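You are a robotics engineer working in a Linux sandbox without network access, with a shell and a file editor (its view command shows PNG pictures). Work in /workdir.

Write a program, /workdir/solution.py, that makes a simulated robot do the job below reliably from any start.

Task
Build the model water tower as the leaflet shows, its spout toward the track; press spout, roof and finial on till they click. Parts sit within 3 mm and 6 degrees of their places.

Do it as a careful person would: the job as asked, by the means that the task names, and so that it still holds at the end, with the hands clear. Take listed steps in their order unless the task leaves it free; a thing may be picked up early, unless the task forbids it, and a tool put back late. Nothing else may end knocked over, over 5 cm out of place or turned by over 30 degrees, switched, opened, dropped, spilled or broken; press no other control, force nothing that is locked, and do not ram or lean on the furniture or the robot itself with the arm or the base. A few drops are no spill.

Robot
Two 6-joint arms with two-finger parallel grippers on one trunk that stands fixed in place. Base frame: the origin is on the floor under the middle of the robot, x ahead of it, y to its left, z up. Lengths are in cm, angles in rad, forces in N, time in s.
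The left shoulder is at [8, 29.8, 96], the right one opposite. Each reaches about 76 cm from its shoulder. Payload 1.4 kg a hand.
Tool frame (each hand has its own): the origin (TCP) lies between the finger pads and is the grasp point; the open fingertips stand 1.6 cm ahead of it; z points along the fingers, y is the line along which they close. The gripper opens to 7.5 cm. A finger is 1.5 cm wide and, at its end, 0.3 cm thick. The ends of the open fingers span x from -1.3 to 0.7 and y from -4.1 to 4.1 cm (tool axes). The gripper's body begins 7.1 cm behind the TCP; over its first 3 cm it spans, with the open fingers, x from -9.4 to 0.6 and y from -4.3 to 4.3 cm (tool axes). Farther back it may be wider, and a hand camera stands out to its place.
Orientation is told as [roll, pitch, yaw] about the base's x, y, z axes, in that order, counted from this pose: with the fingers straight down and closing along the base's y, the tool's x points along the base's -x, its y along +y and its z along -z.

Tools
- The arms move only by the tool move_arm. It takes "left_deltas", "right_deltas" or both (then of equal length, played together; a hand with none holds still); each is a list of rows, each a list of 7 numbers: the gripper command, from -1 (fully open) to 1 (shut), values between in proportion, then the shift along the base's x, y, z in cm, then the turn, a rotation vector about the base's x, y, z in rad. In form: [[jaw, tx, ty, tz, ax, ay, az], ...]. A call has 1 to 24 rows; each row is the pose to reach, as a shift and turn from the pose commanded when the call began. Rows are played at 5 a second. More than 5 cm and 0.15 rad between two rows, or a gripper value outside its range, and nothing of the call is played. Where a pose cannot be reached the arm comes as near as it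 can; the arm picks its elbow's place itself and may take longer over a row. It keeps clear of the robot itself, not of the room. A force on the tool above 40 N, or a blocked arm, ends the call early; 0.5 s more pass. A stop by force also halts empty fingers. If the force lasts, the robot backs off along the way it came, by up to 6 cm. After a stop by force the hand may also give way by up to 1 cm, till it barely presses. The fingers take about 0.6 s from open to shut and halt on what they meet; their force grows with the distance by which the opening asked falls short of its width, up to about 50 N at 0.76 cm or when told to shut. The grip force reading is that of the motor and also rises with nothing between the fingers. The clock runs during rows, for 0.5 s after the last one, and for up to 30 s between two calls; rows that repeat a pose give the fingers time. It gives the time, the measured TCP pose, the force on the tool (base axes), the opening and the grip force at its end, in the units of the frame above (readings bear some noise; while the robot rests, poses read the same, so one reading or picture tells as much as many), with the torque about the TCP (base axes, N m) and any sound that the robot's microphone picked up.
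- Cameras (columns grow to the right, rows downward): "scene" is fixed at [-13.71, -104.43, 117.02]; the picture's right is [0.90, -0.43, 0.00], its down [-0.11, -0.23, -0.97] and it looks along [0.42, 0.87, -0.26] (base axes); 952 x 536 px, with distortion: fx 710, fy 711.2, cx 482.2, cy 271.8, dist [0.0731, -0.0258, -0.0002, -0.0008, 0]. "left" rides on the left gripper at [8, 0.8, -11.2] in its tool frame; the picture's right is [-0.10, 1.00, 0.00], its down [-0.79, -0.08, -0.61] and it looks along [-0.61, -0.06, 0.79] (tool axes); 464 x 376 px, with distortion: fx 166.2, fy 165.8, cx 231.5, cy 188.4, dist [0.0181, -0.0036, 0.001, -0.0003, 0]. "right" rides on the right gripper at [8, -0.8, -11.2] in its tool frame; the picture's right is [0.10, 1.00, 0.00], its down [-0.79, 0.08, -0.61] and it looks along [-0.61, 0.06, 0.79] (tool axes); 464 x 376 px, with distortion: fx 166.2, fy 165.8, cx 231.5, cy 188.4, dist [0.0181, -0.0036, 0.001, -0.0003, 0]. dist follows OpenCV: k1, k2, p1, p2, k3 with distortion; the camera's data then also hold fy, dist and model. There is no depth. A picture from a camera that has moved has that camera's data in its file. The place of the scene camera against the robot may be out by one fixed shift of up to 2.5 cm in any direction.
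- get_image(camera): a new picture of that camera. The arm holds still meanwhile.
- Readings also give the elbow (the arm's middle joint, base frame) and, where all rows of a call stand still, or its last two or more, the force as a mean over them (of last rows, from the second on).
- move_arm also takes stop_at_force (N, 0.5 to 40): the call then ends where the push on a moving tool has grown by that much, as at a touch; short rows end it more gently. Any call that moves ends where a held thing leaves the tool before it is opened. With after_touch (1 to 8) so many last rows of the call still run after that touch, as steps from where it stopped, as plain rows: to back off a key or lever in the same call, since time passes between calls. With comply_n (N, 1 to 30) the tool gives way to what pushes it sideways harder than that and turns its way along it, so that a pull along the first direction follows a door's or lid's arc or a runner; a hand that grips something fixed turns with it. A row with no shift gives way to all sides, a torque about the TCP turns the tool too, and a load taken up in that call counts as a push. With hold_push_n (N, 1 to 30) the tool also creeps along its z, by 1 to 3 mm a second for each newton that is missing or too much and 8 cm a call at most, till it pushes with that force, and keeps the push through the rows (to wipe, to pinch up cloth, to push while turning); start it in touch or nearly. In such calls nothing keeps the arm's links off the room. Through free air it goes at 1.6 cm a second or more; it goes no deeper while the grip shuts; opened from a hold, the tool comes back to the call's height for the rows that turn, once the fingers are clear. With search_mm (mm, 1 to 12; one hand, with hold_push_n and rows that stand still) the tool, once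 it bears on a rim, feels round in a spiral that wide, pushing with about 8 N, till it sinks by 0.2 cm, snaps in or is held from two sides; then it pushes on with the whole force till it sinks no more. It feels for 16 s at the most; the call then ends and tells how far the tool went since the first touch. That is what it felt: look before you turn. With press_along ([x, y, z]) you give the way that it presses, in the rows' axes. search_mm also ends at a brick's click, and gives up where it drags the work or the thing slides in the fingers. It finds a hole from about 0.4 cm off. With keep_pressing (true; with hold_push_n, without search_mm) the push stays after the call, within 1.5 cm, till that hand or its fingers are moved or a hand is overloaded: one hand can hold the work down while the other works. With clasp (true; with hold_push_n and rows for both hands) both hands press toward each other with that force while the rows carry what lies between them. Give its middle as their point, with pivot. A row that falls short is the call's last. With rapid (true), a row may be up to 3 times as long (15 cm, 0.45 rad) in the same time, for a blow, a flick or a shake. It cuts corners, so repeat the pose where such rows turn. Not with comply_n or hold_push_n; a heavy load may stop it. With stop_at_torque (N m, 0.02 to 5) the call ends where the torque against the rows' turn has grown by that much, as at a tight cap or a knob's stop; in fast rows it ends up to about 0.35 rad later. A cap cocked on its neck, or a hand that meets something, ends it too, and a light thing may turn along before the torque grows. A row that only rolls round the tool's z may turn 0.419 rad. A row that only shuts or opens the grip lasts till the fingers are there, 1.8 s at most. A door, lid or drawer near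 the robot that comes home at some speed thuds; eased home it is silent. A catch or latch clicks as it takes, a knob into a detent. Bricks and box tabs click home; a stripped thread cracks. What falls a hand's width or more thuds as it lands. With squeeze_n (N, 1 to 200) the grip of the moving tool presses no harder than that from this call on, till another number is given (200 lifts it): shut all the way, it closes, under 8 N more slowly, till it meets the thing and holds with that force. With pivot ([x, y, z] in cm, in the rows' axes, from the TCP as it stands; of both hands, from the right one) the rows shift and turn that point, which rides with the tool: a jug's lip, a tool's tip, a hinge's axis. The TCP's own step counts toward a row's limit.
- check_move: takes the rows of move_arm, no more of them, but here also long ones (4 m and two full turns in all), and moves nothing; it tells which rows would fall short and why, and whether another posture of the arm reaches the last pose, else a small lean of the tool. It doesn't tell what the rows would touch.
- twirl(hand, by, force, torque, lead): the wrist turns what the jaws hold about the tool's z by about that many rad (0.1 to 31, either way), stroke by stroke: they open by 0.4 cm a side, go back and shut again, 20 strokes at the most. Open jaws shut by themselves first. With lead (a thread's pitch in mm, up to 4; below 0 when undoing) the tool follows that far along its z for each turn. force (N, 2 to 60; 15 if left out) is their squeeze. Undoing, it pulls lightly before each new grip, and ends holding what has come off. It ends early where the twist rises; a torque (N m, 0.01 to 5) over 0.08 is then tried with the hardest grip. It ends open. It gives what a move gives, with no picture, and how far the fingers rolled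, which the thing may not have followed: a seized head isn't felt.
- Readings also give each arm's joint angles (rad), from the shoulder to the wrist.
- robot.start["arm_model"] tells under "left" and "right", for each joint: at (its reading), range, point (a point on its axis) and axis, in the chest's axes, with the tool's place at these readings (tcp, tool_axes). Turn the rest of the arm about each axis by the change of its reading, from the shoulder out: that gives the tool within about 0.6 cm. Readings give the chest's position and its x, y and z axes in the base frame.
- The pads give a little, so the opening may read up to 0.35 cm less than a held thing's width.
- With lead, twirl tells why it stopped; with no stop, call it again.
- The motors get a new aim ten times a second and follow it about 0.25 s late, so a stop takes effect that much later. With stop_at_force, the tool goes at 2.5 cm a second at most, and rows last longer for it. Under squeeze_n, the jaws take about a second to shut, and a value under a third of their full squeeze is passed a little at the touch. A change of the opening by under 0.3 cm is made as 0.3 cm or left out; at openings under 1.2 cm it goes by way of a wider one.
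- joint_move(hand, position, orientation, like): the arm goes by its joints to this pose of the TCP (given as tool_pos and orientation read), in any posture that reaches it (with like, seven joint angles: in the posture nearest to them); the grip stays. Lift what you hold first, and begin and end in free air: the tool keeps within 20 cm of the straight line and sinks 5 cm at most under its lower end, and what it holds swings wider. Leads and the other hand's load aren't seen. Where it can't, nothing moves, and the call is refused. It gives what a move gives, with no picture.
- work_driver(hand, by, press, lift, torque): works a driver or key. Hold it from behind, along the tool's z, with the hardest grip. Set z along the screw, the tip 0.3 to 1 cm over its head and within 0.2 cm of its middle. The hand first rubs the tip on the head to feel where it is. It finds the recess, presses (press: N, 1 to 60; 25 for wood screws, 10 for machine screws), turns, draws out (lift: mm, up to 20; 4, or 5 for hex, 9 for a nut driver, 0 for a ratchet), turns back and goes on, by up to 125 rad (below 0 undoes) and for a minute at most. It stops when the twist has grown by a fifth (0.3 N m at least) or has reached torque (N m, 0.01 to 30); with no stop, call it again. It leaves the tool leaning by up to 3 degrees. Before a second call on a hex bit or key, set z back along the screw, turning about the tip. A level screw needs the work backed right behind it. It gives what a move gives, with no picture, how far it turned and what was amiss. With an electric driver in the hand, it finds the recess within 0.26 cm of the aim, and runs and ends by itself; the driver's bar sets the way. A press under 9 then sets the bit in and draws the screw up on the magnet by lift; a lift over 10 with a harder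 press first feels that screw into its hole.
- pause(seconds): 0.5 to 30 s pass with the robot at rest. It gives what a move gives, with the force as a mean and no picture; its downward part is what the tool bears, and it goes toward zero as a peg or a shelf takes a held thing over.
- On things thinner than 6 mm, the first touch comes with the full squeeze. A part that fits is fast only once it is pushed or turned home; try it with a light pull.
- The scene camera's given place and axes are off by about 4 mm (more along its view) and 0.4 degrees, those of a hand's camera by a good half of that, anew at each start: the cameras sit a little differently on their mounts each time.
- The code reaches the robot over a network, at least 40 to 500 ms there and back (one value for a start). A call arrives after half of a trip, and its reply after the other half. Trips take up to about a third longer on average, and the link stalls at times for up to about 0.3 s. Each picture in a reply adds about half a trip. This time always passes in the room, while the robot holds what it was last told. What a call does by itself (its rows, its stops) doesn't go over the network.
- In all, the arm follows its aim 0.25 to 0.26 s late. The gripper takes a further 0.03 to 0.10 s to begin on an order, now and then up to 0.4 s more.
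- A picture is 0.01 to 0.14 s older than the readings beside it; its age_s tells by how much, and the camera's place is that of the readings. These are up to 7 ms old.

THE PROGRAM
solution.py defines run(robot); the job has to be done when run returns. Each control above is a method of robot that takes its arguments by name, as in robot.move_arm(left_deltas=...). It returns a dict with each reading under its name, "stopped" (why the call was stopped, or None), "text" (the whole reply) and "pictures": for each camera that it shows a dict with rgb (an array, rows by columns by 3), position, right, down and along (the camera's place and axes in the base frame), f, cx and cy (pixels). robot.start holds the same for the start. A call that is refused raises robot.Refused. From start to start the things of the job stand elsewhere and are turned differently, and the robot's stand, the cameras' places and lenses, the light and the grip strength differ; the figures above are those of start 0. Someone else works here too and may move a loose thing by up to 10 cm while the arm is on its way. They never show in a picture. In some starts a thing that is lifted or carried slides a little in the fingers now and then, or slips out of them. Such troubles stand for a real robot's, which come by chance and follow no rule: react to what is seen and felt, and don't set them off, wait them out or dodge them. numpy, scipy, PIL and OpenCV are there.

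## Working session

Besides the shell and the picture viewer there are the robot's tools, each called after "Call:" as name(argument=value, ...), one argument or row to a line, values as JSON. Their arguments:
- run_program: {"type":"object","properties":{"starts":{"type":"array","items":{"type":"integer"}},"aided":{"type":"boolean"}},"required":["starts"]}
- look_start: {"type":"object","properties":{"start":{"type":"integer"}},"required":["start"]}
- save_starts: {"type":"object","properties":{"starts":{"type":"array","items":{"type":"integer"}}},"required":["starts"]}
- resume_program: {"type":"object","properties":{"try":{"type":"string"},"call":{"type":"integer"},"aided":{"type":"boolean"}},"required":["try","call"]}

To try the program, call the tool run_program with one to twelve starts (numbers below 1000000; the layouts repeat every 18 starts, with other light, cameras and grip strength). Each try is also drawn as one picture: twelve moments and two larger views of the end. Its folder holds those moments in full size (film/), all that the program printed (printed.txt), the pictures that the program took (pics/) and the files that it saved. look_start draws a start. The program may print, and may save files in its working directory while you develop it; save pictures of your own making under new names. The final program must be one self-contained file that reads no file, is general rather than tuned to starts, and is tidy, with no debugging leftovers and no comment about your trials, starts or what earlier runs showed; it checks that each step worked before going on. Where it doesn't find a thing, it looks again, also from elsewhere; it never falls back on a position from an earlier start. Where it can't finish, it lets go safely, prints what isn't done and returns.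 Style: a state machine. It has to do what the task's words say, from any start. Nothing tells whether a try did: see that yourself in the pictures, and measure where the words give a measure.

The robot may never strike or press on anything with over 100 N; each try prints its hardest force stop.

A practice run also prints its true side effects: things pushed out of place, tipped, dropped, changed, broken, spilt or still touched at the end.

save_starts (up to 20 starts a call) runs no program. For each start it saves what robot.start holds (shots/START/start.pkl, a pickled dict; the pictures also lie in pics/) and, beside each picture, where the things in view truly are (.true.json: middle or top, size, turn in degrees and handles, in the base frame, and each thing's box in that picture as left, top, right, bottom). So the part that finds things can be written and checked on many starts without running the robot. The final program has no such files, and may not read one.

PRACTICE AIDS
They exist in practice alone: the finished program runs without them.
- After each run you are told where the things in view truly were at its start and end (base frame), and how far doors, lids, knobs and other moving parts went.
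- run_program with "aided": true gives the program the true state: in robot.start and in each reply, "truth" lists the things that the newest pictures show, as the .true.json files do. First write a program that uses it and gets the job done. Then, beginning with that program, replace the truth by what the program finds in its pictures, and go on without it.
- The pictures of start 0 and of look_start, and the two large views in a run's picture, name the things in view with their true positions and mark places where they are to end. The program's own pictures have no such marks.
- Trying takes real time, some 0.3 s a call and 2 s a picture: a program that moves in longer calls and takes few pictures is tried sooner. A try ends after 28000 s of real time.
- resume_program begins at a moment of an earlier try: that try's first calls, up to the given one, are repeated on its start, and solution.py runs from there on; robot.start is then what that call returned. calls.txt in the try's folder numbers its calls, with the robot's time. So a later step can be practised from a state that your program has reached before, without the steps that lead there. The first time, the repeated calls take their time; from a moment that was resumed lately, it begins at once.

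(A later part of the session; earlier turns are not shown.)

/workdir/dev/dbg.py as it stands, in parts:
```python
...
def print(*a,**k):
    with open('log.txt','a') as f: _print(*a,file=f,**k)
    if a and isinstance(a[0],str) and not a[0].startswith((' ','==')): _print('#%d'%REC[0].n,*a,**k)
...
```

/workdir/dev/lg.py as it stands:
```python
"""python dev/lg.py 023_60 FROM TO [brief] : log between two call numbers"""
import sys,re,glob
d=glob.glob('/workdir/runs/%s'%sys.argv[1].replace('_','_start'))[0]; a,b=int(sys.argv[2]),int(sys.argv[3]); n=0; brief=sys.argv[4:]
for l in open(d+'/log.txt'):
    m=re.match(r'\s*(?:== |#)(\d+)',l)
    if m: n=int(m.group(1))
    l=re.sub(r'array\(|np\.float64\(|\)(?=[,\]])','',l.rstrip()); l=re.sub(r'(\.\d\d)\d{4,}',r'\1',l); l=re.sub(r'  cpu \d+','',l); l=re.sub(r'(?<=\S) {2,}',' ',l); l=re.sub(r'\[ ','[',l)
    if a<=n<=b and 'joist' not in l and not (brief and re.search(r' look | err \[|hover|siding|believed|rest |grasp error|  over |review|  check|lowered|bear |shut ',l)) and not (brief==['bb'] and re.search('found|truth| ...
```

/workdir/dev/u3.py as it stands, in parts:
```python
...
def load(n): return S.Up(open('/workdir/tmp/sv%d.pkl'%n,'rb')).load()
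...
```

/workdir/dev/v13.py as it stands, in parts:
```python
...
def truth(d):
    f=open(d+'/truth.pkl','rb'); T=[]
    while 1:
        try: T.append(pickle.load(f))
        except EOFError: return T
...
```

View /workdir/runs/040_start115/film.png

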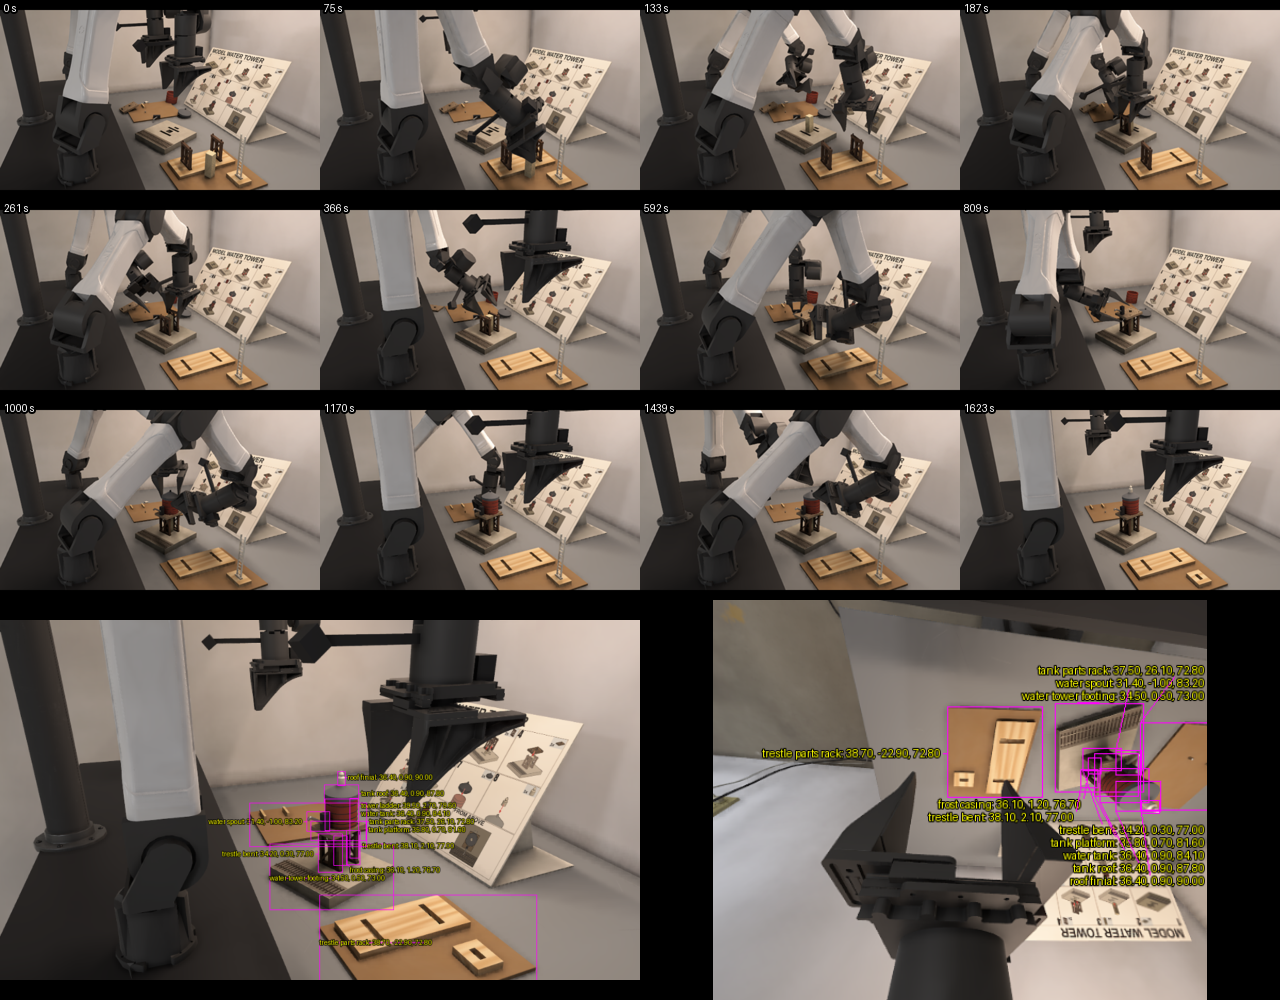

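```bash
cd /workdir && python dev/lg.py 040_115 176 326 | cut -c1-230 | head -330
```

```text
== 176 CHECK bent
   #177 look l foo[0.59/178] tan[0.72/20] bent[0.54/50]
   #178 look r foo[0.72/179] tan[0.75/50] bent[0.58/69]
         bent err [0.01 -0.02 0.04] y0 t0
  check [-0.071 -0.014 0.078 -0.001 0.006 -0.016] lean 0.00
== 178 CHOOSE bent
== 178 INSPECT platform
   #180 look l tan[0.69/140] foo[0.82/35]
   #183 look l tan[0.70/60]
      believed (104, 'platform', [27.323, 30.537, 74.097], [-0.3 , -0.003, 0.954], '0.43/136 0.44/122')
      found 104 platform [27.323 30.537 74.097] [-0.3 -0.003 0.954] 0.43/136 0.44/122
      found 103 platform [27.353 30.597 74.054] [-0.296 -0.002 0.955] 0.42/137 0.44/122
      rest platform [-0.041 -0. 0.341 -0.003 0.305 0. ] 401.38
== 183 PLAN platform
      truth [27.4 30.4 74.1] (-81.0, 17) est [27.323 30.537 74.097] -81 17
   plan [('left', [29. , 30.9, 75.7], [-0.01, -0.05, -1. ], 5.8, 7.5, ('left', [37.2, 1.7, 82.1], [-0.28, -0.13, -0.95], 5.8, 7.5] 4.35
== 183 TAKE platform
   #184 TRUE MOVE platform [27.4 30.4 74.1] [21.3 35.1 72.8] -130.0 0
   #185 look l tan[0.58/93] foo[0.67/115] atform[!0.03/126]
         atform err [6.19 -4.54 1.28] y-64 t0
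      colour platform -0.34
take: the platform is not where it was
== 185 RECOVER platform
== 185 SURVEY platform
      review footing 0.88/71 0.65/173 0.70/177 0.57/202
      review trestle rack 0.70/222 0.74/108 0.72/233 0.63/218
      review tank rack 0.81/43 0.00/0! 0.75/120 0.72/125
      review leaflet 0.70/61 0.57/88 0.57/65 0.55/78
      review ladder 0.74/73 0.50/48 0.00/0! 0.39/53!
      review bent 0.00/0! 0.64/63 0.59/24 0.38/53!
      review bent 0.58/37 0.68/45 0.00/0! 0.57/38
      review frost casing 0.00/0! 0.70/36 0.52/7 0.44/16
      review platform 0.00/0! 0.03/99! 0.02/74! 0.00/0!
      colour platform -0.50
      believed (-118, 'platform', [27.328, 30.556, 74.098], [-0.299, -0.003, 0.954], '0.03/97! 0.03/76! 0.04/49!')
      found 85 platform [21.122 35.304 72.766] [0.002 -0.032 0.999] 0.65/116
      found 80 platform [21.115 35.33 71.957] [0.011 0.018 -1. ] 0.64/88
      review tank 0.69/115 0.00/0! 0.78/30 0.71/71
      review roof 0.46/45 0.50/44 0.58/25 0.32/48!
      believed (53, 'roof', [48.477, 15.854, 74.009], [-0.041, -0.081, 0.996], '0.45/45 0.51/43 0.32/47! 0.58/25')
      found 53 roof [48.477 15.854 74.009] [-0.041 -0.081 0.996] 0.45/45 0.51/43 0.32/47! 0.58/25
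      found 35 roof [48.387 15.906 73.992] [-0.009 -0.048 0.999] 0.56/44 0.55/25 0.32/48!
      review spout 0.00/0! 0.67/33 0.60/56 0.51/35
      review finial 0.00/0! 0.50/11 0.00/0! 0.60/18
== 203 CHOOSE platform
      truth [21.3 35.1 72.8] (-130.0, 0) est [21.136 35.294 72.769] -130 2
== 203 CHECK bent
  check [0.046 0.006 0.069 0.002 0.004 -0.004] lean 0.00
   #206 look l foo[0.71/217] tre[0.71/121] bent[0.43/100]
         bent err [0.06 -0. -0.04] y0 t0
  check [0.02 0.024 0.007 0.001 0.006 -0.003] lean 0.00
   #210 look l foo[0.60/217] bent[0.57/72]
         bent err [0.06 -0.01 -0.02] y0 t0
  check [0.035 0.02 0.025 0.002 0.002 -0.005] lean 0.00
== 210 CHOOSE bent
== 210 CHECK bent
   #211 look l foo[0.62/223] bent[!0.35/113]
         bent err [0.03 0.01 0.04] y0 t0
  check [-0.072 -0.007 0.079 -0.007 0.013 -0.013] lean 0.00
   #215 look l foo[0.81/93] tan[0.59/55] bent[0.56/78]
         bent err [0.03 -0.04 0.02] y0 t0
  check [-0.067 -0.057 0.054 -0.007 0.012 -0.015] lean 0.00
== 215 CHOOSE bent
== 215 INSPECT platform
   #219 look l tan[0.73/120] foo[0.81/97]
   #223 look l tan[0.67/123] foo[0.76/15]
      believed (58, 'platform', [21.153, 35.264, 72.886], [-0. , -0.001, 1. ], '0.18/136! 0.70/133')
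      found 70 platform [21.249 35.309 72.042] [0.006 -0.009 -1. ] 0.72/99 0.20/102!
      found 64 platform [21.28 35.334 72.057] [0.007 -0.01 -1. ] 0.72/99 0.20/103!
      rest platform [-0.001 0.001 0.677 0.032 0.034 -0. ] 58.79
== 223 PLAN platform
      truth [21.3 35.1 72.8] (-130.0, 0) est [21.249 35.309 72.042] 50 179
   plan [('left', [22.9, 34. , 73.8], [-0.23, 0.19, -0.95], 5.8, 7.5, ('left', [39. , 20.8, 74.9], [0. , 0.34, -0.94], 5.8, 7.5, ('left', [39. , 23.7, 74.5], [0. , -0.72, -0.7 ], 5.8, 7.5, ('left', [39. , 22.2, 77.2
== 223 TAKE platform
      miss [-0.19 -0.003 0.341 -0.006 -0.002 -0.001]
   #226 look l tan[0.44/48] foo[0.61/97] atform[0.69/98]
         atform err [0.18 0.13 -0.82] y-64 t0
   #228 look l tan[0.49/48] foo[0.72/104] atform[0.71/102]
         atform err [0.18 0.14 -0.8 ] y-64 t0
   #230 look l tan[0.63/46] foo[0.80/90] atform[0.72/104]
         atform err [0.18 0.15 -0.78] y-64 t0
  grasp error [-0.023 0.08 -0.03 0. 0.006 -0.001]
  shut 5.7 5.8 [0.7 -2.5 8. ]
   #234 look l tan[0.62/37] foo[0.71/98] atform[0.61/83]
         atform err [0.21 0.19 -0.78] y-64 t0
== 234 PLAN platform
   plan [('left', [23., 34., 76.], [-0.24, 0.2 , -0.95], 5.7, None, ('left', [39. , 20.7, 75. ], [0. , 0.34, -0.94], 5.7, 7.4, ('left', [39. , 23.7, 74.5], [0. , -0.72, -0.7 ], 5.8, 7.5, ('left', [39. , 22.2, 77.2],
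== 234 SET_DOWN platform
   #237 look l tan[0.69/129] foo[0.48/17] atform[0.77/80]
         atform err [0.12 0.08 -0.89] y246 t2
   #239 look l tan[0.66/114] foo[0.66/41] atform[0.84/86]
         atform err [0.13 0.09 -0.94] y246 t2
  lowered [-0. -0.066 0.015] [1. -0.8 -0.9] [-0.055 -0.009 -0.303 -0.001 -0.001 0.006]
== 244 CHOOSE platform
      truth [39. 22.9 73.4] (-180.0, 0) est [38.907 22.996 72.996] 0 178
== 244 INSPECT platform
   #247 look l tan[0.77/64] foo[0.80/116]
   #250 look l tan[0.68/109] foo[0.65/103]
      believed (76, 'platform', [38.99 , 22.924, 72.745], [0.004, 0.006, -1. ], '0.44/116 0.30/108!')
      NOT found 91 platform [39.05 22.878 73.46 ] [-0.007 0.005 1. ] 0.37/151! 0.48/158
      NOT found 88 platform [39.058 22.842 72.601] [0.006 -0. -1. ] 0.31/110! 0.45/116
inspect: the platform is not where it was
== 250 RECOVER platform
== 251 SURVEY platform
      review footing 0.78/117 0.56/146 0.50/164 0.59/178
      review trestle rack 0.76/181 0.71/22 0.77/257 0.71/233
      review tank rack 0.78/73 0.71/14 0.74/138 0.78/141
      review leaflet 0.76/80 0.73/77 0.89/78 0.94/38
      review ladder 0.45/72 0.43/62 0.00/0! 0.42/85
      review bent 0.77/28 0.44/64 0.61/17 0.70/31
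      review bent 0.65/41 0.52/50 0.58/21 0.00/0!
      review frost casing 0.66/37 0.62/42 0.44/21 0.00/0!
      found 141 platform [39.02 23.029 73.216] [-0.011 0.007 1. ] 0.69/101 0.61/85 0.81/61
      found 114 platform [39.007 23.042 72.418] [0.01 0.009 -1. ] 0.78/66 0.57/65 0.55/48
      review tank 0.71/72 0.00/0! 0.69/35 0.75/79
      review roof 0.41/67 0.49/58 0.57/36 0.35/38!
      believed (61, 'roof', [48.439, 15.885, 74.08 ], [-0.042, -0.079, 0.996], '0.42/67 0.49/58 0.57/36 0.36/38!')
      found 72 roof [48.795 15.66 74.103] [0.115 -0.189 0.975] 0.57/68 0.55/56 0.50/35
      found 61 roof [48.439 15.885 74.08 ] [-0.042 -0.079 0.996] 0.42/67 0.49/58 0.57/36 0.36/38!
      review spout 0.00/0! 0.00/0! 0.66/34 0.58/31
      review finial 0.63/26 0.00/0! 0.56/13 0.55/20
== 268 CHOOSE platform
      truth [39. 22.9 73.4] (-180.0, 0) est [38.997 22.994 73.208] -180 1
== 268 INSPECT platform
   #270 look l tan[0.72/119]
   #274 look l tan[0.80/61] foo[0.71/153]
      believed (174, 'platform', [38.934, 22.997, 73.439], [-0.007, 0.004, 1. ], '0.47/161 0.59/154')
      found 186 platform [38.877 23.024 72.637] [0.003 0.003 -1. ] 0.45/120 0.58/116
      found 183 platform [38.875 23.024 73.508] [-0.004 0.001 1. ] 0.47/162 0.59/154
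      rest platform [-0. 0. -0.089 0.001 0.004 -0. ] 2.43
== 274 PLAN platform
      truth [39. 22.9 73.4] (-180.0, 0) est [38.898 23.003 73.46 ] -180 0
   plan [('left', [38.9, 22.9, 74.6], [0., -0., -1.], 5.8, 7.5, ('left', [35.4, 1. , 82.1], [0., 0., -1.], 5.8, 7.5] 2.49
== 274 TAKE platform
   #277 look l tan[0.70/119] atform[0.61/135]
         atform err [0.15 0.12 0.04] y-114 t0
   #279 look l tan[0.69/112] atform[0.67/144]
         atform err [0.15 0.11 0.04] y-114 t0
   #281 look l tan[0.68/106] atform[0.67/150]
         atform err [0.16 0.11 0.04] y-114 t0
  grasp error [0.006 0. 0.075 0.002 0.003 0.002]
  shut 5.68 5.8 [0.6 -0.7 0.3]
   #285 look l tan[0.67/107] atform[0.48/116]
         atform err [0.18 0.02 0.01] y-114 t0
== 285 PLAN platform
   plan [('left', [38.9, 22.9, 76.8], [0.01, 0. , -1. ], 5.68, None, ('left', [35.3, 1. , 82. ], [-0. , 0.01, -1. ], 5.68, 7.38] 6.94e-05
== 285 FIT platform
   #290 look r foo[0.56/157] tre[0.91/38] bent[0.57/13] bent[0.52/17] atform[0.54/63]
   #291 look l foo[0.76/194] tre[0.59/62] bent[0.75/15 s14] atform[0.65/126]
         atform err [-0.07 -0.07 -0.05] y1 t0
   #293 look r foo[0.57/155] tre[0.89/38] bent[!0.38/10] bent[0.46/14] atform[0.57/59]
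   #294 look l foo[0.74/193] tre[0.56/62] bent[0.73/16] atform[0.67/123]
         atform err [-0.09 -0.08 -0.06] y1 t0
   #296 look r foo[0.56/149] tre[0.92/38] bent[!0.12/7] bent[0.49/9] atform[0.58/59]
   #297 look l foo[0.73/195] tre[0.56/65] atform[0.66/115]
         atform err [0.08 -0.01 -0.07] y0 t0
   #299 look r foo[0.57/151] tre[0.90/39] bent[!0.19/7] bent[0.50/9] atform[0.58/60]
   #300 look l foo[0.72/193] tre[0.54/66] atform[0.65/110]
         atform err [0.08 0.03 -0.06] y1 t0
  hover [0. 0.] [-0.109 0.101 0.768 -0.001 -0. 0.004]
   #302 look r foo[0.56/151] tre[0.92/39] bent[!0.13/7] bent[0.48/9] atform[0.61/59]
   #303 look l foo[0.73/198] tre[0.59/64] atform[0.67/119]
         atform err [-0.01 0.06 -0.07] y0 t0
  hover [0. 0.] [0.104 -0.069 1.055 -0.002 -0.004 -0.001]
   #305 look r foo[0.55/150] tre[0.91/39] bent[!0.14/7] bent[0.45/9] atform[0.58/60]
   #306 look l foo[0.73/193] tre[0.55/65] atform[0.67/112]
         atform err [-0.01 0.01 -0.06] y0 t0
  hover [0. 0.] [-0.091 -0.018 0.869 0.001 -0.002 -0.001]
   #308 look r foo[0.56/150] tre[0.92/39] bent[!0.16/7] bent[0.45/9] atform[0.58/57]
   #309 look l foo[0.73/194] tre[0.55/65] atform[0.67/115]
         atform err [-0.03 0.05 -0.05] y0 t0
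  hover [0. 0.] [-0.017 -0.077 0.88 0. -0.003 0. ]
     over 0.15 sunk 0.13 [-1.3 0.1 1.7]
     over 0.4 sunk 0.39 [-3. 1.4 0. ]
     home sunk 0.68 [-0.5 -0.1 5. ] 82.27 []
== 312 RELEASE platform
   #314 look r foo[0.56/144] tre[0.90/39] atform[0.53/50] bent[!0.14/4] bent[!0.43/6]
   #315 look l foo[0.74/191] tre[0.53/67] atform[0.68/104] bent[!0.32/0]
         bent err [0.05 -0.03 0.02] y0 t0
  lean -0.03
== 318 CHECK platform
   #319 look l foo[0.72/193] tre[0.64/60] atform[0.68/124] bent[!0.20/0]
   #320 look r foo[0.59/152] tre[0.90/39] atform[0.49/72] bent[!0.09/5] bent[!0.48/6]
         atform err [0.07 0.04 0. ] y0 t0
  check [-0.023 0.007 0.025 0. 0. -0.003] lean 0.02
== 320 CHOOSE platform
      truth [35.4 0.9 81. ] (-66.0, 0) est [35.239 0.913 81.022] -66 0
== 320 INSPECT spout
   #323 look l foo[0.43/129] tan[0.78/43]
   #326 look l tan[0.67/151] foo[0.63/71]
      believed (46, 'spout', [35.901, 15.633, 73.062], [-0.954, 0.299, -0.01 ], '0.45/68 0.55/50')
      found 50 spout [35.89 15.665 73.222] [-0.957 0.29 -0.029] 0.53/67 0.57/46
      found 46 spout [35.901 15.633 73.062] [-0.954 0.299 -0.01 ] 0.45/68 0.55/50
      rest spout [-0. -0. 0.096 -0.011 0.013 0. ] 2.51
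== 326 PLAN spout
      truth [36. 15.6 73.2] (-115.0, 90) est [35.91 15.624 73.132] -148 90
   plan [('left', [36.4, 17.1, 74.6], [0.01, 0.01, -1. ], 3.0, 4.7, ('left', [36.6, 20.4, 74.6], [-0., 0., -1.], 3.0, 4.7, ('right', [35.7, 18.8, 74.5], [0.2 , 0.35, -0.91], 1.15, 2.15, ('right', [32.9, -1.6, 84.3],
== 326 TAKE spout
```

```bash
cd /workdir && cat dev/sy.py; cat dev/lg.py; cat dev/dbg.py
```

```text
"""spout yaw against the footing over time"""
import pickle,sys,glob,re,numpy as np
for d in sorted(sum([glob.glob('/workdir/runs/%s*'%a) for a in sys.argv[1:]],[])):
    try: f=open(d+'/truth.pkl','rb')
    except: continue
    T=[]
    while 1:
        try: T.append(pickle.load(f))
        except EOFError: break
    log=open(d+'/log.txt').read()
    st=[(int(a),b,c) for a,b,c in re.findall(r'== (\d+) (\w+) (.*?)  cpu',log)]
    first=[n for n,s,b in st if s=='FIT' and b=='spout']
    if not first: continue
    fy=None; out=[]; last=None
    for n,now in T:
        if 'footing' in now: fy=now['footing'][0][1]
        if n>first[0] and 'spout' in now and fy is not None:
            s=now['spout'][0]; e=(s[1]-fy+180)%360-180
            if s[0][2]<83.9 and s[0][2]>82:
                state=[x for x in st if x[0]<n][-1]
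                key=(round(e),round(s[2]),round(s[0][2],1))
                if key!=last: out.append('%d%s:%.1f/t%.0f/%.2f'%(n,state[1][:3].lower()+state[2][:2],e,s[2],s[0][2]))
                last=key
    print(d.split('/')[-1],' '.join(out[:int(__import__("os").environ.get("N",14))]))
"""python dev/lg.py 023_60 FROM TO [brief] : log between two call numbers"""
import sys,re,glob
d=glob.glob('/workdir/runs/%s'%sys.argv[1].replace('_','_start'))[0]; a,b=int(sys.argv[2]),int(sys.argv[3]); n=0; brief=sys.argv[4:]
for l in open(d+'/log.txt'):
    m=re.match(r'\s*(?:== |#)(\d+)',l)
    if m: n=int(m.group(1))
    l=re.sub(r'array\(|np\.float64\(|\)(?=[,\]])','',l.rstrip()); l=re.sub(r'(\.\d\d)\d{4,}',r'\1',l); l=re.sub(r'  cpu \d+','',l); l=re.sub(r'(?<=\S) {2,}',' ',l); l=re.sub(r'\[ ','[',l)
    if a<=n<=b and 'joist' not in l and not (brief and re.search(r' look | err \[|hover|siding|believed|rest |grasp error|  over |review|  check|lowered|bear |shut ',l)) and not (brief==['bb'] and re.search('found|truth|CHOOSE|RECOVER|INSPECT|lean',l)): print(l[:215])
def yaw_of(T): return math.atan2(T[1, 0], T[0, 0])
# ---- development only: logging, overlays, checkpoints
import pickle, os, time, sys, traceback
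np.set_printoptions(precision=3, suppress=True, linewidth=200)
TRUE={'water tower footing':'footing','trestle parts rack':'trestle rack','tank parts rack':'tank rack','frost casing':'frost casing','trestle bent':'bent','tank platform':'platform','water tank':'tank','tank roof':'roof','roof finial':'finial','water spout':'spout','tower ladder':'ladder','water tower leaflet':'leaflet'}
CAP=1300
class Rec:
    def __init__(s,r): s._r=r; s.start=r.start; s.n=0; s.truth={}; s.all={}
    def __getstate__(s): return dict(n=s.n,truth=s.truth,all=s.all)
    def __getattr__(s,name):
        if name.startswith('_'): raise AttributeError(name)
        f=getattr(s._r,name)
        def g(**kw):
            r=f(**kw); s.n+=1; s.last=r.get('text','')
            if s.n>CAP: raise KeyboardInterrupt
            for line in r.get('text','').split('\n'):
                if 'heard' in line.lower() or (r.get('stopped') and ':' not in line[:25]): print('   #%d TEXT'%s.n,line)
            now={}
            for t in r.get('truth') or []: now.setdefault(TRUE.get(t['name'],t['name']),[]).append((np.array(t['centre']),t['yaw'],t['tilt'],s.n))
            s.all.update(now)
            if now:
                with open('truth.pkl','ab') as fh: pickle.dump((s.n,now),fh)
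            for t in r.get('truth') or []:
                k=TRUE.get(t['name'],t['name']); old=s.truth.get(k); c=np.array(t['centre'])
                held=any(a.load and a.load.name==k for a in s.world.arms)
                if old is not None and k in TRUE.values() and k!='bent' and not held and not old[1] and norm(c-old[0])>.45: print('   #%d TRUE MOVE'%s.n,k,old[0],c,t['yaw'],t['tilt'])
                s.truth[k]=(c,held,t['yaw'],t['tilt'])
            return r
        return g
def overlay(view,fits,bodies,px=300):
    pts=np.vstack([apply(b.pose,b.shape.vertices) for b in bodies[-1:]]); uv=view.project(pts)
    m=(uv.max(0)+uv.min(0))/2; h=int(min(150,(uv.max(0)-uv.min(0)).max()*.6+22)); sc=px/(2*h)
    M=np.array([[-sc,0,px/2+sc*m[0]],[0,-sc,px/2+sc*m[1]]])
    im=cv2.warpAffine(view.rgb.astype(np.uint8),M,(px,px),flags=cv2.INTER_CUBIC); raw=im.copy()
    for b,f in fits.items():
        if not hasattr(f,'edges'): continue
        for uv,t in zip(view.project(apply(f.T,f.edges.local))@M[:,:2].T+M[:,2],f.trust): cv2.circle(im,tuple(int(v) for v in np.rint(uv*16)),14,(0,255,0) if t>0.5 else (255,255,0) if t>.2 else (255,0,255),-1,cv2.LINE_AA,4)
    return im,raw
_look=World.look
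def fits_text(v): return ' '.join('%s[%s%.2f/%.0f%s]'%(b.name[-6:] if b.part.pinches else b.name[:3],'' if f.good else '!',f.match,f.count,' s%.0f'%f.surprise if f.surprise>9 else '') for b,f in v.fits.items() if f.count)
def true_error(w,rec,b):
    def err(x):
        c=[t for t in rec.all.get(x.name,[])]
        if not c: return None
        t=min(c,key=lambda t:norm(t[0]-x.centre)); return x.centre-t[0],t
    e,f=err(b),err(w.footing)
    if e is None or f is None or e[1][3]<rec.n-2: return ''
    return '%s err %s y%.0f t%.0f'%(b.name[-6:],(e[0]-f[0]).round(2),e[1][1]-f[1][1],e[1][2])
def look(self,arms,focus=()):
    vs=_look(self,arms,focus); rec=arms[0].robot; n=rec.n-len(arms)
    for v in vs:
        n+=1; v.T=v.arm.camera
        print('   #%d look %s'%(n,v.arm.name[0]),fits_text(v))
        if focus:
            im,raw=overlay(v,v.fits,list(focus)); cv2.putText(im,'%d%s'%(n,v.arm.name[0]),(4,18),0,0.6,(255,255,0),2)
            os.makedirs('o',exist_ok=True); cv2.imwrite('o/%04d.jpg'%n,np.hstack([im,raw])[...,::-1],[1,90])
    more=[str(g) for g in self.gains if len(g)>7]+[true_error(self,rec,b) for b in list(focus)[-1:]]
    if any(more): print('        ',*more)
    return vs
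World.look=look
PARTS={p.name:p for p in list(globals().values()) if isinstance(p,Part)}
G=globals()
class Pk(pickle.Pickler):
    def persistent_id(s,o):
        if isinstance(o,Part): return ('p',o.name)
        if isinstance(o,Shape):
            for p in PARTS.values():
                if p.shape is o: return ('s',p.name)
        if isinstance(o,type) and G.get(o.__name__) is o and o.__module__==Part.__module__: return ('c',o.__name__)
        if isinstance(o,Plan): return ('n',None)
        if isinstance(o,np.ndarray) and o.ndim==3 and o.size>400000: return ('n',None)
class Up(pickle.Unpickler):
    def persistent_load(s,i): return None if i[0]=='n' else G[i[1]] if i[0]=='c' else PARTS[i[1]] if i[0]=='p' else PARTS[i[1]].shape
_load=Up.load
def _upgraded(s):
    r=_load(s); w=r[0] if isinstance(r,tuple) else r
    fresh=leaflet_steps(w)
    for st,f in zip(w.steps,fresh):
        for k,v in f.__dict__.items():
            if not hasattr(st,k): setattr(st,k,st.checked if k=='sat' else v)
    for b in w.bodies:
        for k in ('visited','failed'):
            if not hasattr(b,k): setattr(b,k,[])
    for k,v in dict(unsure=False,again=False).items():
        if not hasattr(w,k): setattr(w,k,v)
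    return r
Up.load=_upgraded
def _step_state(s): return dict(s.__dict__)
Step.__getstate__=_step_state
def entering(self,state):
    rec=self.arms[0].robot
    print('== %d %s %s  cpu %.0f'%(rec.n,state.name,self.body.name if self.body else '',time.process_time()))
    if state.name in ('PLAN','CHOOSE') and self.body and self.body.T is not None and self.body.name in rec.truth and not self.body.holder and self.body.name!='bent':
        t=rec.truth[self.body.name]; print('      truth',t[0],t[2:],'est',self.body.centre,'%.0f %.0f'%(np.degrees(yaw_of(self.body.T)),np.degrees(angle(self.body.T[:3,2],Z))))
    if state.name in ('SURVEY','CHOOSE','PLAN','EXAMINE','FIT','PRESS','RELEASE','CHECK','RECOVER'):
        tr=self.trouble; self.trouble=None if state.name!='RECOVER' or isinstance(tr,Missing) else tr
        with open('ck%04d.pkl'%rec.n,'wb') as f: Pk(f).dump((self,state.name if state.name!='RECOVER' else 'SURVEY'))
        self.trouble=tr
    sys.stdout.flush()
Builder.entering=entering
def _hold_state(s): return {k:v for k,v in s.__dict__.items()}
def _spot_state(s): return dict(T=s.T,entry=s.entry)
Spot.__getstate__=_spot_state
_print=print
def print(*a,**k):
    with open('log.txt','a') as f: _print(*a,file=f,**k)
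    if a and isinstance(a[0],str) and not a[0].startswith((' ','==')): _print('#%d'%REC[0].n,*a,**k)
REC=[]
def run(robot):
    if RESUME:
        w,state=Up(open(RESUME,'rb')).load(); rec=w.arms[0].robot; rec._r=robot; rec.start=robot.start; state=State[state]
    else:
        rec=Rec(robot); w=Builder(rec); state=State.SURVEY
    rec.world=w; REC.append(rec); globals()['CAP']=rec.n+CAP
    if STOP:
        old=Builder.entering
        def ent(self,state):
            old(self,state)
            if state.name=='CHOOSE' and sum(s.done for s in self.steps)>=STOP: raise KeyboardInterrupt
        Builder.entering=ent
    try: w.build(state)
    except KeyboardInterrupt: print('stopped for the test')
```

```bash
cd /workdir && cat > dev/tz.py <<'E'
"""python dev/tz.py 040_115 name[,name] : true pose over time (changes only)"""
import pickle,sys,glob,re,numpy as np
d=glob.glob('/workdir/runs/%s'%sys.argv[1].replace('_','_start'))[0]
f=open(d+'/truth.pkl','rb'); T=[]
while 1:
    try: T.append(pickle.load(f))
    except EOFError: break
st=[(int(a),b,c) for a,b,c in re.findall(r'== (\d+) (\w+) (.*?)  cpu',open(d+'/log.txt').read())]
lo=int(sys.argv[3]) if len(sys.argv)>3 else 0; hi=int(sys.argv[4]) if len(sys.argv)>4 else 9999
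last={}
for n,now in T:
    for k in sys.argv[2].split(','):
        if k in now and lo<=n<=hi:
            key=[(tuple(np.round(s[0],1)),round(s[1]),round(s[2])) for s in now[k]]
            if key!=last.get(k):
                s=[x for x in st if x[0]<n][-1]
                print(n,s[1],s[2],'|',k,' '.join('%s y%d t%d'%(np.array(a),b,c) for a,b,c in key))
            last[k]=key
E
python dev/tz.py 040_115 platform,spout 312 | head -120
```

```text
312 FIT platform | platform [35.5  0.9 81. ] y-66 t0
312 FIT platform | spout [36.  15.6 73.2] y-115 t90
317 RELEASE platform | platform [35.4  0.9 81. ] y-66 t0
337 TAKE spout | spout [36.  15.6 73.3] y-161 t90
338 TAKE spout | spout [35.9 15.6 73.2] y-146 t90
339 TAKE spout | spout [35.9 15.6 75.6] y-169 t90
341 EXAMINE spout | spout [35.4 15.1 81.6] y-59 t89
342 EXAMINE spout | spout [35.4 15.1 81.6] y-58 t89
343 EXAMINE spout | spout [35.4 15.1 81.7] y-59 t89
344 EXAMINE spout | spout [35.4 15.1 81.7] y-60 t89
347 SET_DOWN spout | spout [38.4 19.4 75.8] y39 t88
349 SET_DOWN spout | spout [38.4 19.4 73.9] y24 t88
351 SET_DOWN spout | spout [38.3 19.4 73.7] y33 t88
352 SET_DOWN spout | spout [38.4 19.5 73.2] y26 t88
353 SET_DOWN spout | spout [38.4 19.5 73.2] y25 t88
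354 SET_DOWN spout | spout [38.4 19.5 73.2] y-48 t90
366 TAKE spout | spout [38.4 19.6 73.1] y-30 t90
371 TAKE spout | spout [38.5 19.6 73.1] y-30 t90
372 TAKE spout | spout [39.  19.8 73.1] y-46 t91
373 TAKE spout | spout [39.1 19.9 73.1] y-48 t91
374 TAKE spout | spout [38.9 19.9 74.7] y-42 t91
376 FIT spout | spout [37.3 17.1 85.6] y-43 t91
377 FIT spout | spout [32.9 -5.  94.5] y-63 t4
378 FIT spout | spout [33.  -5.2 94.9] y-65 t2
379 FIT spout | spout [32.9 -5.2 91.1] y-65 t2
380 FIT spout | spout [32.8 -5.2 91. ] y-65 t2
381 FIT spout | spout [31.3 -1.6 85.4] y-65 t1
385 FIT spout | spout [31.3 -1.1 84.4] y-65 t1
388 FIT spout | spout [31.  -0.9 83.9] y-65 t1
391 FIT spout | spout [31.1 -1.  83.6] y-65 t1
394 FIT spout | spout [31.1 -1.  83.4] y-65 t1
397 FIT spout | spout [31.1 -1.  83.1] y-65 t1
400 FIT spout | spout [31.1 -1.  83. ] y-65 t1
403 FIT spout | spout [31.1 -1.  82.9] y-65 t1
406 FIT spout | spout [31.1 -1.  82.8] y-65 t1
409 FIT spout | platform [35.4  0.9 81.1] y-66 t2
409 FIT spout | spout [31.1 -1.  82.7] y-65 t1
412 FIT spout | platform [35.4  0.9 81.2] y-66 t6
412 FIT spout | spout [31.1 -1.  82.6] y-65 t1
418 RELEASE spout | platform [35.3  0.9 81.2] y-66 t7
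418 RELEASE spout | spout [31.  -1.  82.6] y-65 t1
422 RELEASE spout | platform [34.8  0.7 81.1] y-66 t4
422 RELEASE spout | spout [30.4 -1.3 82.5] y-65 t4
423 RELEASE spout | platform [35.4  0.9 81. ] y-66 t0
423 RELEASE spout | spout [31.1 -0.9 82.8] y-69 t0
439 PRESS spout | platform [35.6  1.  81.1] y-65 t1
439 PRESS spout | spout [31.3 -0.9 82.8] y-67 t3
440 PRESS spout | platform [35.6  1.  81.3] y-66 t1
440 PRESS spout | spout [31.2 -1.  82.7] y-66 t7
441 PRESS spout | platform [35.4  0.6 82.9] y-69 t25
441 PRESS spout | spout [30.8 -1.2 82.7] y-66 t20
442 PRESS spout | platform [35.7  0.8 81.6] y-68 t0
442 PRESS spout | spout [31.3 -0.9 83.3] y-71 t6
457 PRESS spout | platform [35.7  0.8 82.1] y-67 t6
457 PRESS spout | spout [31.1 -1.1 83.2] y-68 t12
458 PRESS spout | platform [35.7  0.8 81.6] y-68 t0
458 PRESS spout | spout [31.4 -1.2 83.3] y-64 t6
479 PRESS spout | platform [35.8  0.7 81.8] y-68 t3
479 PRESS spout | spout [31.4 -1.2 83.3] y-66 t5
480 PRESS spout | platform [35.8  0.8 81.6] y-68 t0
480 PRESS spout | spout [31.3 -0.9 83.3] y-71 t6
488 PRESS spout | platform [35.7  0.9 81.9] y-67 t4
488 PRESS spout | spout [31.3 -0.9 83.2] y-70 t5
489 PRESS spout | platform [35.8  0.9 81.6] y-67 t0
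489 PRESS spout | spout [31.4 -0.9 83.2] y-70 t0
546 FIT tank | platform [35.6  0.8 81.6] y-67 t0
546 FIT tank | spout [31.3 -0.9 83.2] y-71 t0
547 RELEASE tank | platform [35.7  0.8 81.6] y-67 t0
548 RELEASE tank | platform [35.7  0.8 81.7] y-67 t0
550 RELEASE tank | platform [35.6  0.8 81.6] y-67 t0
550 RELEASE tank | spout [31.3 -0.9 83.2] y-70 t0
553 RELEASE tank | platform [35.5  0.8 81.6] y-67 t0
553 RELEASE tank | spout [31.1 -1.  83.2] y-71 t0
556 RELEASE tank | platform [35.4  0.7 81.7] y-67 t0
596 FIT roof | platform [35.6  0.8 81.6] y-67 t0
596 FIT roof | spout [31.2 -1.  83.2] y-71 t0
600 PRESS roof | platform [35.5  0.8 81.6] y-67 t0
601 PRESS roof | platform [35.6  0.8 81.6] y-67 t0
601 PRESS roof | spout [31.2 -1.  83.2] y-70 t0
602 RELEASE roof | platform [35.6  0.8 81.7] y-67 t0
605 RELEASE roof | platform [35.6  0.8 81.6] y-67 t0
606 RELEASE roof | platform [35.6  0.8 81.7] y-67 t0
807 FIT finial | platform [35.7  0.8 81.6] y-67 t0
807 FIT finial | spout [31.4 -0.9 83.2] y-70 t0
808 FIT finial | platform [35.9  0.9 81.6] y-67 t0
808 FIT finial | spout [31.5 -0.8 83.2] y-70 t0
809 FIT finial | platform [36.   1.  81.6] y-67 t0
809 FIT finial | spout [31.7 -0.8 83.2] y-70 t0
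810 FIT finial | platform [35.8  0.9 81.7] y-67 t0
810 FIT finial | spout [31.5 -0.9 83.2] y-70 t0
816 FIT finial | platform [35.9  0.9 81.6] y-67 t0
817 FIT finial | platform [36.   1.  81.6] y-67 t0
817 FIT finial | spout [31.7 -0.8 83.2] y-70 t0
818 FIT finial | platform [36.2  1.  81.6] y-67 t0
818 FIT finial | spout [31.9 -0.7 83.3] y-70 t0
819 FIT finial | platform [36.1  1.  81.7] y-67 t0
819 FIT finial | spout [31.7 -0.8 83.3] y-70 t0
828 FIT finial | platform [36.2  1.  81.6] y-67 t0
828 FIT finial | spout [31.8 -0.7 83.3] y-70 t0
829 FIT finial | platform [36.3  1.  81.6] y-67 t0
829 FIT finial | spout [32.  -0.7 83.3] y-70 t0
830 FIT finial | platform [36.4  1.1 81.6] y-67 t1
830 FIT finial | spout [32.1 -0.7 83.3] y-70 t1
831 FIT finial | platform [36.3  1.  81.7] y-67 t0
831 FIT finial | spout [31.9 -0.7 83.2] y-70 t0
856 FIT finial | platform [36.3  1.1 81.7] y-67 t0
856 FIT finial | spout [32.  -0.7 83.3] y-70 t0
857 FIT finial | platform [36.3  1.1 81.6] y-67 t0
857 FIT finial | spout [32.  -0.7 83.2] y-70 t0
858 FIT finial | platform [36.4  1.1 81.6] y-67 t0
858 FIT finial | spout [32.1 -0.7 83.3] y-70 t0
862 RELEASE finial | platform [35.7  0.7 81.6] y-67 t0
862 RELEASE finial | spout [31.3 -1.  83.2] y-70 t0
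865 RELEASE finial | platform [35.5  0.7 81.7] y-67 t0
865 RELEASE finial | spout [31.2 -1.1 83.2] y-70 t0
869 RELEASE finial | platform [35.8  0.8 81.6] y-67 t0
869 RELEASE finial | spout [31.4 -1.  83.2] y-70 t0
882 REGRIP finial | platform [35.7  0.8 81.6] y-67 t0
884 PRESS finial | spout [31.3 -1.  83.2] y-70 t0
886 PRESS finial | spout [31.4 -1.  83.2] y-70 t0
```

```bash
cd /workdir && python dev/lg.py 040_115 414 566 | cut -c1-230 | head -330
```

```text
   #414 look r foo[0.54/65] tre[0.82/34] atform[0.58/62] spout[0.50/27]
         spout err [0.1 0.02 0.01] y1 t1
     over 0.77 sunk 0.56 tipped 0.117 [1. 0.1 1.8]
== 414 RELEASE spout
   #416 look l foo[0.59/183] tre[0.41/57] atform[0.66/102]
   #417 look r foo[0.52/65] tre[0.83/34] atform[0.59/64]
         ('platform', 1, 28.6, 163, 0.56, 0.63, 0.29, 'TAKEN') atform err [0.18 0.02 -0.09] y0 t6
  lean 0.18
   #419 look l foo[0.60/183] tre[0.41/59] atform[0.64/99]
   #420 look r foo[0.49/62] tre[0.86/33] atform[0.59/64]
         atform err [0.18 -0.01 -0.08] y0 t7
  lean 0.09
   #422 TRUE MOVE platform [35.3 0.9 81.2] [34.8 0.7 81.1] -66.0 4
   #423 TRUE MOVE platform [34.8 0.7 81.1] [35.4 0.9 81. ] -66.0 0
   #423 TRUE MOVE spout [30.4 -1.3 82.5] [31.1 -0.9 82.8] -69.0 0
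== 423 CHECK spout
   #424 look l foo[0.64/183] tre[0.56/119] atform[0.64/107] spout[0.55/60 s25]
   #425 look r foo[0.52/64] tre[0.91/40] atform[0.54/40] spout[0.49/39]
         ('platform', 1, 43.1, 147, 0.38, 0.62, 0.27, 'TAKEN') spout err [0.07 -0.02 -0.09] y-3 t0
  check [0.003 -0.013 0.249 -0.026 -0.004 -0.003] lean 0.01
== 425 CHOOSE spout
      truth [31.1 -0.9 82.8] (-69.0, 0) est [30.936 -1. 82.698] -66 1
== 425 REGRIP spout
   plan [('left', [32.1, -0.5, 82.4], [0.77, 0.32, -0.56], 3.98, 5.68)]
== 425 PRESS spout
   #430 look l foo[0.60/220] tre[0.76/62] spout[0.51/41]
         spout err [0.17 0.01 -0.13] y-3 t0
   #432 look l foo[0.56/213] tre[0.73/65] spout[0.61/45]
         ('spout', 1, 5.5, 50, 0.46, 0.61, 0.33, 'TAKEN') spout err [0.35 -0.01 -0.3 ] y-3 t0
   #434 look l foo[0.65/214] tre[0.66/64] spout[0.60/50]
         spout err [0.45 -0.05 -0.36] y-3 t0
   #436 look l foo[0.61/212] tre[0.63/52] spout[0.65/54]
         spout err [0.5 -0.07 -0.38] y-3 t0
   #438 look l foo[0.68/209] tre[0.65/62] spout[0.58/53]
         spout err [0.5 -0.08 -0.38] y-3 t0
  grasp error [-0.064 0.063 -0.115 0.001 -0.002 -0.007]
     askew -0.032
     pinch 12 3.76 [-0.2 1.2 -0.2]
     pinch 25 3.6 [0.5 -0.7 0.4]
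   #441 TRUE MOVE platform [35.6 1. 81.3] [35.4 0.6 82.9] -69.0 25
     pinch 45 3.08 [0.2 -0.4 0. ]
   #442 TRUE MOVE platform [35.4 0.6 82.9] [35.7 0.8 81.6] -68.0 0
   #442 TRUE MOVE spout [30.8 -1.2 82.7] [31.3 -0.9 83.3] -71.0 6
== 443 CHECK spout
   #444 look l foo[0.62/224] tre[0.73/56] atform[0.56/77 s13] spout[0.72/37]
         ('platform', 1, 24.9, 72, 0.25, 0.56, 0.96, 'TAKEN') ('spout', 1, 5.4, 41, 0.54, 0.72, 0.19, 'TAKEN') spout err [0.93 -0.08 -0.67] y-5 t6
  check [0.386 -0.17 0.04 -0.028 -0.069 -0.076] lean 0.75
   #449 look r foo[0.64/118] tre[0.72/22] atform[0.70/130 s31] spout[0.60/56 s10]
         ('spout', 1, 4.0, 57, 0.57, 0.6, 0.86, 'TAKEN') spout err [-0.06 0.25 -0.24] y-5 t6
  check [-0.064 0.075 0.078 -0.04 -0.075 -0.097] lean 0.27
== 449 CHOOSE spout
      truth [31.3 -0.9 83.3] (-71.0, 6) est [31.047 -0.757 83.107] -72 5
== 449 REGRIP spout
   plan [('right', [32.5, -0.5, 82.8], [0.83, -0.1 , -0.56], 3.80, 5.50)]
== 449 PRESS spout
   #452 look r foo[0.56/206] tre[0.64/118] spout[0.59/37]
         spout err [0.07 0.14 -0.11] y-5 t6
   #454 look r foo[0.57/197] tre[0.62/107] spout[0.60/41]
         spout err [0.11 0.14 -0.11] y-5 t6
   #456 look r foo[0.58/175] tre[0.61/103] spout[0.58/51]
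         spout err [0.12 0.14 -0.12] y-5 t6
  grasp error [0.071 -0.003 0.018 -0.001 0.003 0.006]
     askew -0.076
   #457 TRUE MOVE platform [35.7 0.8 81.6] [35.7 0.8 82.1] -67.0 6
   #458 TRUE MOVE platform [35.7 0.8 82.1] [35.7 0.8 81.6] -68.0 0
   #461 look r foo[0.55/205] tre[0.65/115] spout[0.72/36]
         ('spout', 1, 4.6, 37, 0.69, 0.72, 0.3, 'TAKEN') spout err [0.28 0.17 -0.16] y2 t6
press: the plan for the right hand is out of date
== 461 RECOVER spout
== 464 CHOOSE spout
      truth [31.4 -1.2 83.3] (-64.0, 6) est [31.438 -1.087 83.145] -63 4
== 464 CHECK spout
   #465 look r foo[0.56/190] tre[0.60/118] atform[0.66/77] spout[0.66/24]
         spout err [0.28 0.17 -0.19] y2 t6
  check [0.057 0.046 0.082 0.067 0.003 0.036] lean 0.38
   #469 look r foo[0.58/99] tre[0.76/22] atform[0.68/115] spout[0.61/54]
         spout err [0.1 0.08 -0.07] y2 t6
  check [-0.028 0.02 0.183 0.082 -0.007 0.035] lean 0.29
== 469 CHOOSE spout
      truth [31.4 -1.2 83.3] (-64.0, 6) est [31.263 -1.183 83.234] -64 4
== 469 REGRIP spout
   plan [('right', [32.3, -0.7, 83.1], [0.87, -0.1 , -0.48], 3.98, 5.68)]
== 469 PRESS spout
   #472 look r foo[0.56/208] tre[0.64/114] spout[0.75/32]
         spout err [0.07 0.05 -0.08] y2 t6
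   #474 look r foo[0.52/200] tre[0.64/106] spout[0.77/34]
         ('spout', 1, 3.4, 33, 0.69, 0.77, 0.24, 'TAKEN') spout err [0.17 0.07 -0.16] y2 t6
   #476 look r foo[0.54/192] tre[0.61/98] spout[0.63/29]
         spout err [0.2 0.1 -0.17] y2 t6
   #478 look r foo[0.54/196] tre[0.60/93] spout[0.64/31]
         spout err [0.23 0.13 -0.19] y2 t6
  grasp error [0.036 -0.032 0.072 -0.005 0.001 0. ]
     askew 0.051
   #483 look r foo[0.55/211] tre[0.64/109] spout[0.60/31]
         spout err [0.23 -0.11 -0.2 ] y-5 t6
   #485 look r foo[0.51/179] tre[0.61/114] spout[0.67/29]
         ('spout', 1, 4.2, 31, 0.46, 0.67, 0.25, 'TAKEN') spout err [0.21 0.07 -0.15] y-5 t6
   #487 look r foo[0.49/179] tre[0.65/121] spout[0.75/31]
         spout err [0.24 0.09 -0.16] y-5 t6
  grasp error [0.023 0.112 0.017 -0.006 0.011 0. ]
     askew -0.055
   #488 TEXT heard: snap
   #492 look r foo[0.57/193] tre[0.64/131] spout[0.70/35]
         spout err [0.16 0.07 -0.02] y-4 t0
press: the plan for the right hand is out of date
== 492 RECOVER spout
== 496 CHOOSE spout
      truth [31.4 -0.9 83.2] (-70.0, 0) est [31.314 -0.879 83.191] -71 2
== 496 CHECK spout
  check [0.081 0.021 0.028 -0.018 0.017 -0.079] lean 0.27
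   #499 look r foo[0.60/88] tre[0.77/19] atform[0.73/109 s11] spout[0.64/55]
         spout err [0.15 0.06 -0.03] y-4 t0
  check [-0.033 -0.007 0.013 0. 0.027 -0.081] lean 0.37
   #503 look r foo[0.70/172] tre[0.75/225] atform[0.68/98] spout[0.47/50]
         spout err [0.13 0.06 -0.05] y-4 t0
  check [-0.044 -0.023 0.01 -0.003 0.018 -0.077] lean 0.37
== 503 CHOOSE spout
      truth [31.4 -0.9 83.2] (-70.0, 0) est [31.282 -0.898 83.165] -71 1
== 503 INSPECT tank
   #505 look l tan[0.67/111]
   #508 look l tan[0.72/103] foo[0.60/142]
      believed (256, 'tank', [49.996, 33.317, 74.745], [0.186, 0.003, 0.982], '0.61/119 0.79/130')
      found 259 tank [49.954 33.22 74.818] [0.168 -0.01 0.986] 0.61/119 0.79/130
      found 256 tank [49.996 33.317 74.745] [0.186 0.003 0.982] 0.61/119 0.79/130
      rest tank [0.005 0. -0.22 0.003 -0.187 0. ] 163.48
== 508 PLAN tank
      truth [49.9 33.4 74.9] (169.0, 9) est [49.996 33.317 74.745] 2 11
   plan [('left', [50.2, 33.4, 76.6], [0.02, -0.05, -1. ], 5.6, 7.3, ('left', [36.3, 1. , 85.9], [0.16, 0.13, -0.98], 5.6, 7.3] 0.02
== 508 TAKE tank
   #510 look l tan[0.81/58] tank[0.65/134]
         tank err [0.32 -0.08 -0.15] y235 t9
   #512 look l tan[0.79/54] tank[0.59/143]
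         tank err [0.32 -0.09 -0.13] y235 t9
   #514 look l tan[0.78/52] tank[0.60/152]
         tank err [0.32 -0.09 -0.12] y235 t9
   #516 look l tan[0.76/53] tank[0.58/151]
         tank err [0.32 -0.09 -0.12] y235 t9
   #518 look l tan[0.81/52] tank[0.61/151]
         tank err [0.32 -0.09 -0.11] y235 t9
  grasp error [0. 0.071 0.118 0.001 -0.004 0.002]
  shut 5.39 5.6 [-1.1 0.6 1.5]
   #522 look l tan[0.80/56] tank[0.53/140]
         tank err [0.33 -0.08 -0.04] y234 t9
== 522 PLAN tank
   plan [('left', [50.2, 33.2, 79. ], [0.02, -0.04, -1. ], 5.39, None, ('left', [36.3, 1.1, 86. ], [0.17, 0.13, -0.98], 5.39, 7.09] 0.02
== 522 FIT tank
   #527 look r foo[0.64/149] tre[0.81/40] atform[0.52/58] tank[0.63/84]
   #528 look l foo[0.72/147] tre[0.74/17] atform[0.71/69] tank[0.57/135]
         tank err [0.14 0.03 -0.04] y-74 t1
   #530 look r foo[0.64/147] tre[0.81/39] atform[0.44/54] tank[0.63/77]
   #531 look l foo[0.69/160] tre[0.59/19] atform[0.68/65] tank[0.53/128]
         tank err [0.09 -0.04 -0.03] y-74 t1
   #533 look r foo[0.63/147] tre[0.80/40] atform[0.44/55] tank[0.60/78]
   #534 look l foo[0.69/178] tre[0.70/20] atform[0.65/65] tank[0.51/128]
         tank err [0.16 0.02 0.03] y-74 t1
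   #536 look r foo[0.64/147] tre[0.82/39] atform[0.42/54] tank[0.66/78]
   #537 look l foo[0.70/174] tre[0.65/20] atform[0.65/65] tank[0.52/126]
         tank err [0.07 0.06 -0.06] y-73 t0
  hover [0. 0.] [0.09 -0.035 1.003 -0.004 0.006 0. ]
   #539 look r foo[0.64/148] tre[0.80/39] atform[0.46/54] tank[0.66/79]
   #540 look l foo[0.68/175] tre[0.72/21] atform[0.66/64] tank[0.53/125]
         tank err [0.16 0.02 0.01] y-74 t0
  hover [0. 0.] [-0.111 0.028 0.874 -0.002 0.002 0. ]
   #542 look r foo[0.64/148] tre[0.82/39] atform[0.45/54] tank[0.68/78]
   #543 look l foo[0.69/165] tre[0.70/20] atform[0.62/68] tank[0.52/127]
         tank err [0.11 0.06 0.02] y-74 t1
  hover [0. 0.] [0.053 -0.023 1.085 0.001 -0.002 -0. ]
     over 0.15 sunk 0.23 [-2.5 0.6 0. ]
     over 0.4 sunk 0.50 [-2.4 1.7 0.1]
     home sunk 0.76 [2.6 -3.2 7.1] 86.07 []
== 546 RELEASE tank
   #548 look r foo[0.63/147] tre[0.80/40] atform[!0.40/50]
   #549 look l foo[0.69/171] tre[0.63/17] atform[0.60/62]
         atform err [0.08 0.06 -0.1 ] y-1 t0
  lean 0.25
   #551 look r foo[0.64/147] tre[0.80/40] atform[0.41/52]
   #552 look l foo[0.69/170] tre[0.62/20] atform[0.60/59]
         atform err [0.12 0.04 -0. ] y-1 t0
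  lean 0.18
   #554 look r foo[0.64/148] tre[0.80/40] atform[!0.38/50]
   #555 look l foo[0.71/178] tre[0.57/21] atform[0.65/56]
         atform err [0.03 -0.05 -0. ] y-1 t0
  lean -0.02
== 558 CHECK tank
   #559 look l foo[0.66/183] tre[0.64/20] atform[0.65/58] tank[0.65/120]
   #560 look r foo[0.64/149] tre[0.80/40] atform[0.42/50] tank[0.69/78]
         tank err [0.06 0.09 -0.03] y-74 t0
  check [0.006 0.027 0.032 -0.004 0.011 -0. ] lean -0.02
== 560 CHOOSE tank
      truth [36.2 1. 84.1] (-140.0, 0) est [36.036 1.015 84.088] 54 1
== 560 INSPECT roof
   #563 look l tan[0.75/46]
   #566 look l tan[0.79/56] foo[0.71/112]
      believed (156, 'roof', [48.799, 15.624, 74.079], [0.112, -0.184, 0.976], '0.57/81 0.49/74')
      found 157 roof [48.78 15.514 74.035] [0.107 -0.184 0.977] 0.50/74 0.57/81
      found 156 roof [48.799 15.624 74.079] [0.112 -0.184 0.976] 0.57/81 0.49/74
      rest roof [0.003 -0.005 0.288 -0.186 -0.113 -0. ] 214.30
== 566 PLAN roof
      truth [48.9 15.7 74.2] (-25.0, 12) est [48.799 15.624 74.079] -2 12
   plan [('left', [48.8, 15.7, 74.7], [-0.02, -0. , -1. ], 5.9, 7.5, ('left', [35.8, 0.9, 88.2], [0.19, 0.08, -0.98], 5.9, 7.5] 0.62
== 566 TAKE roof
```

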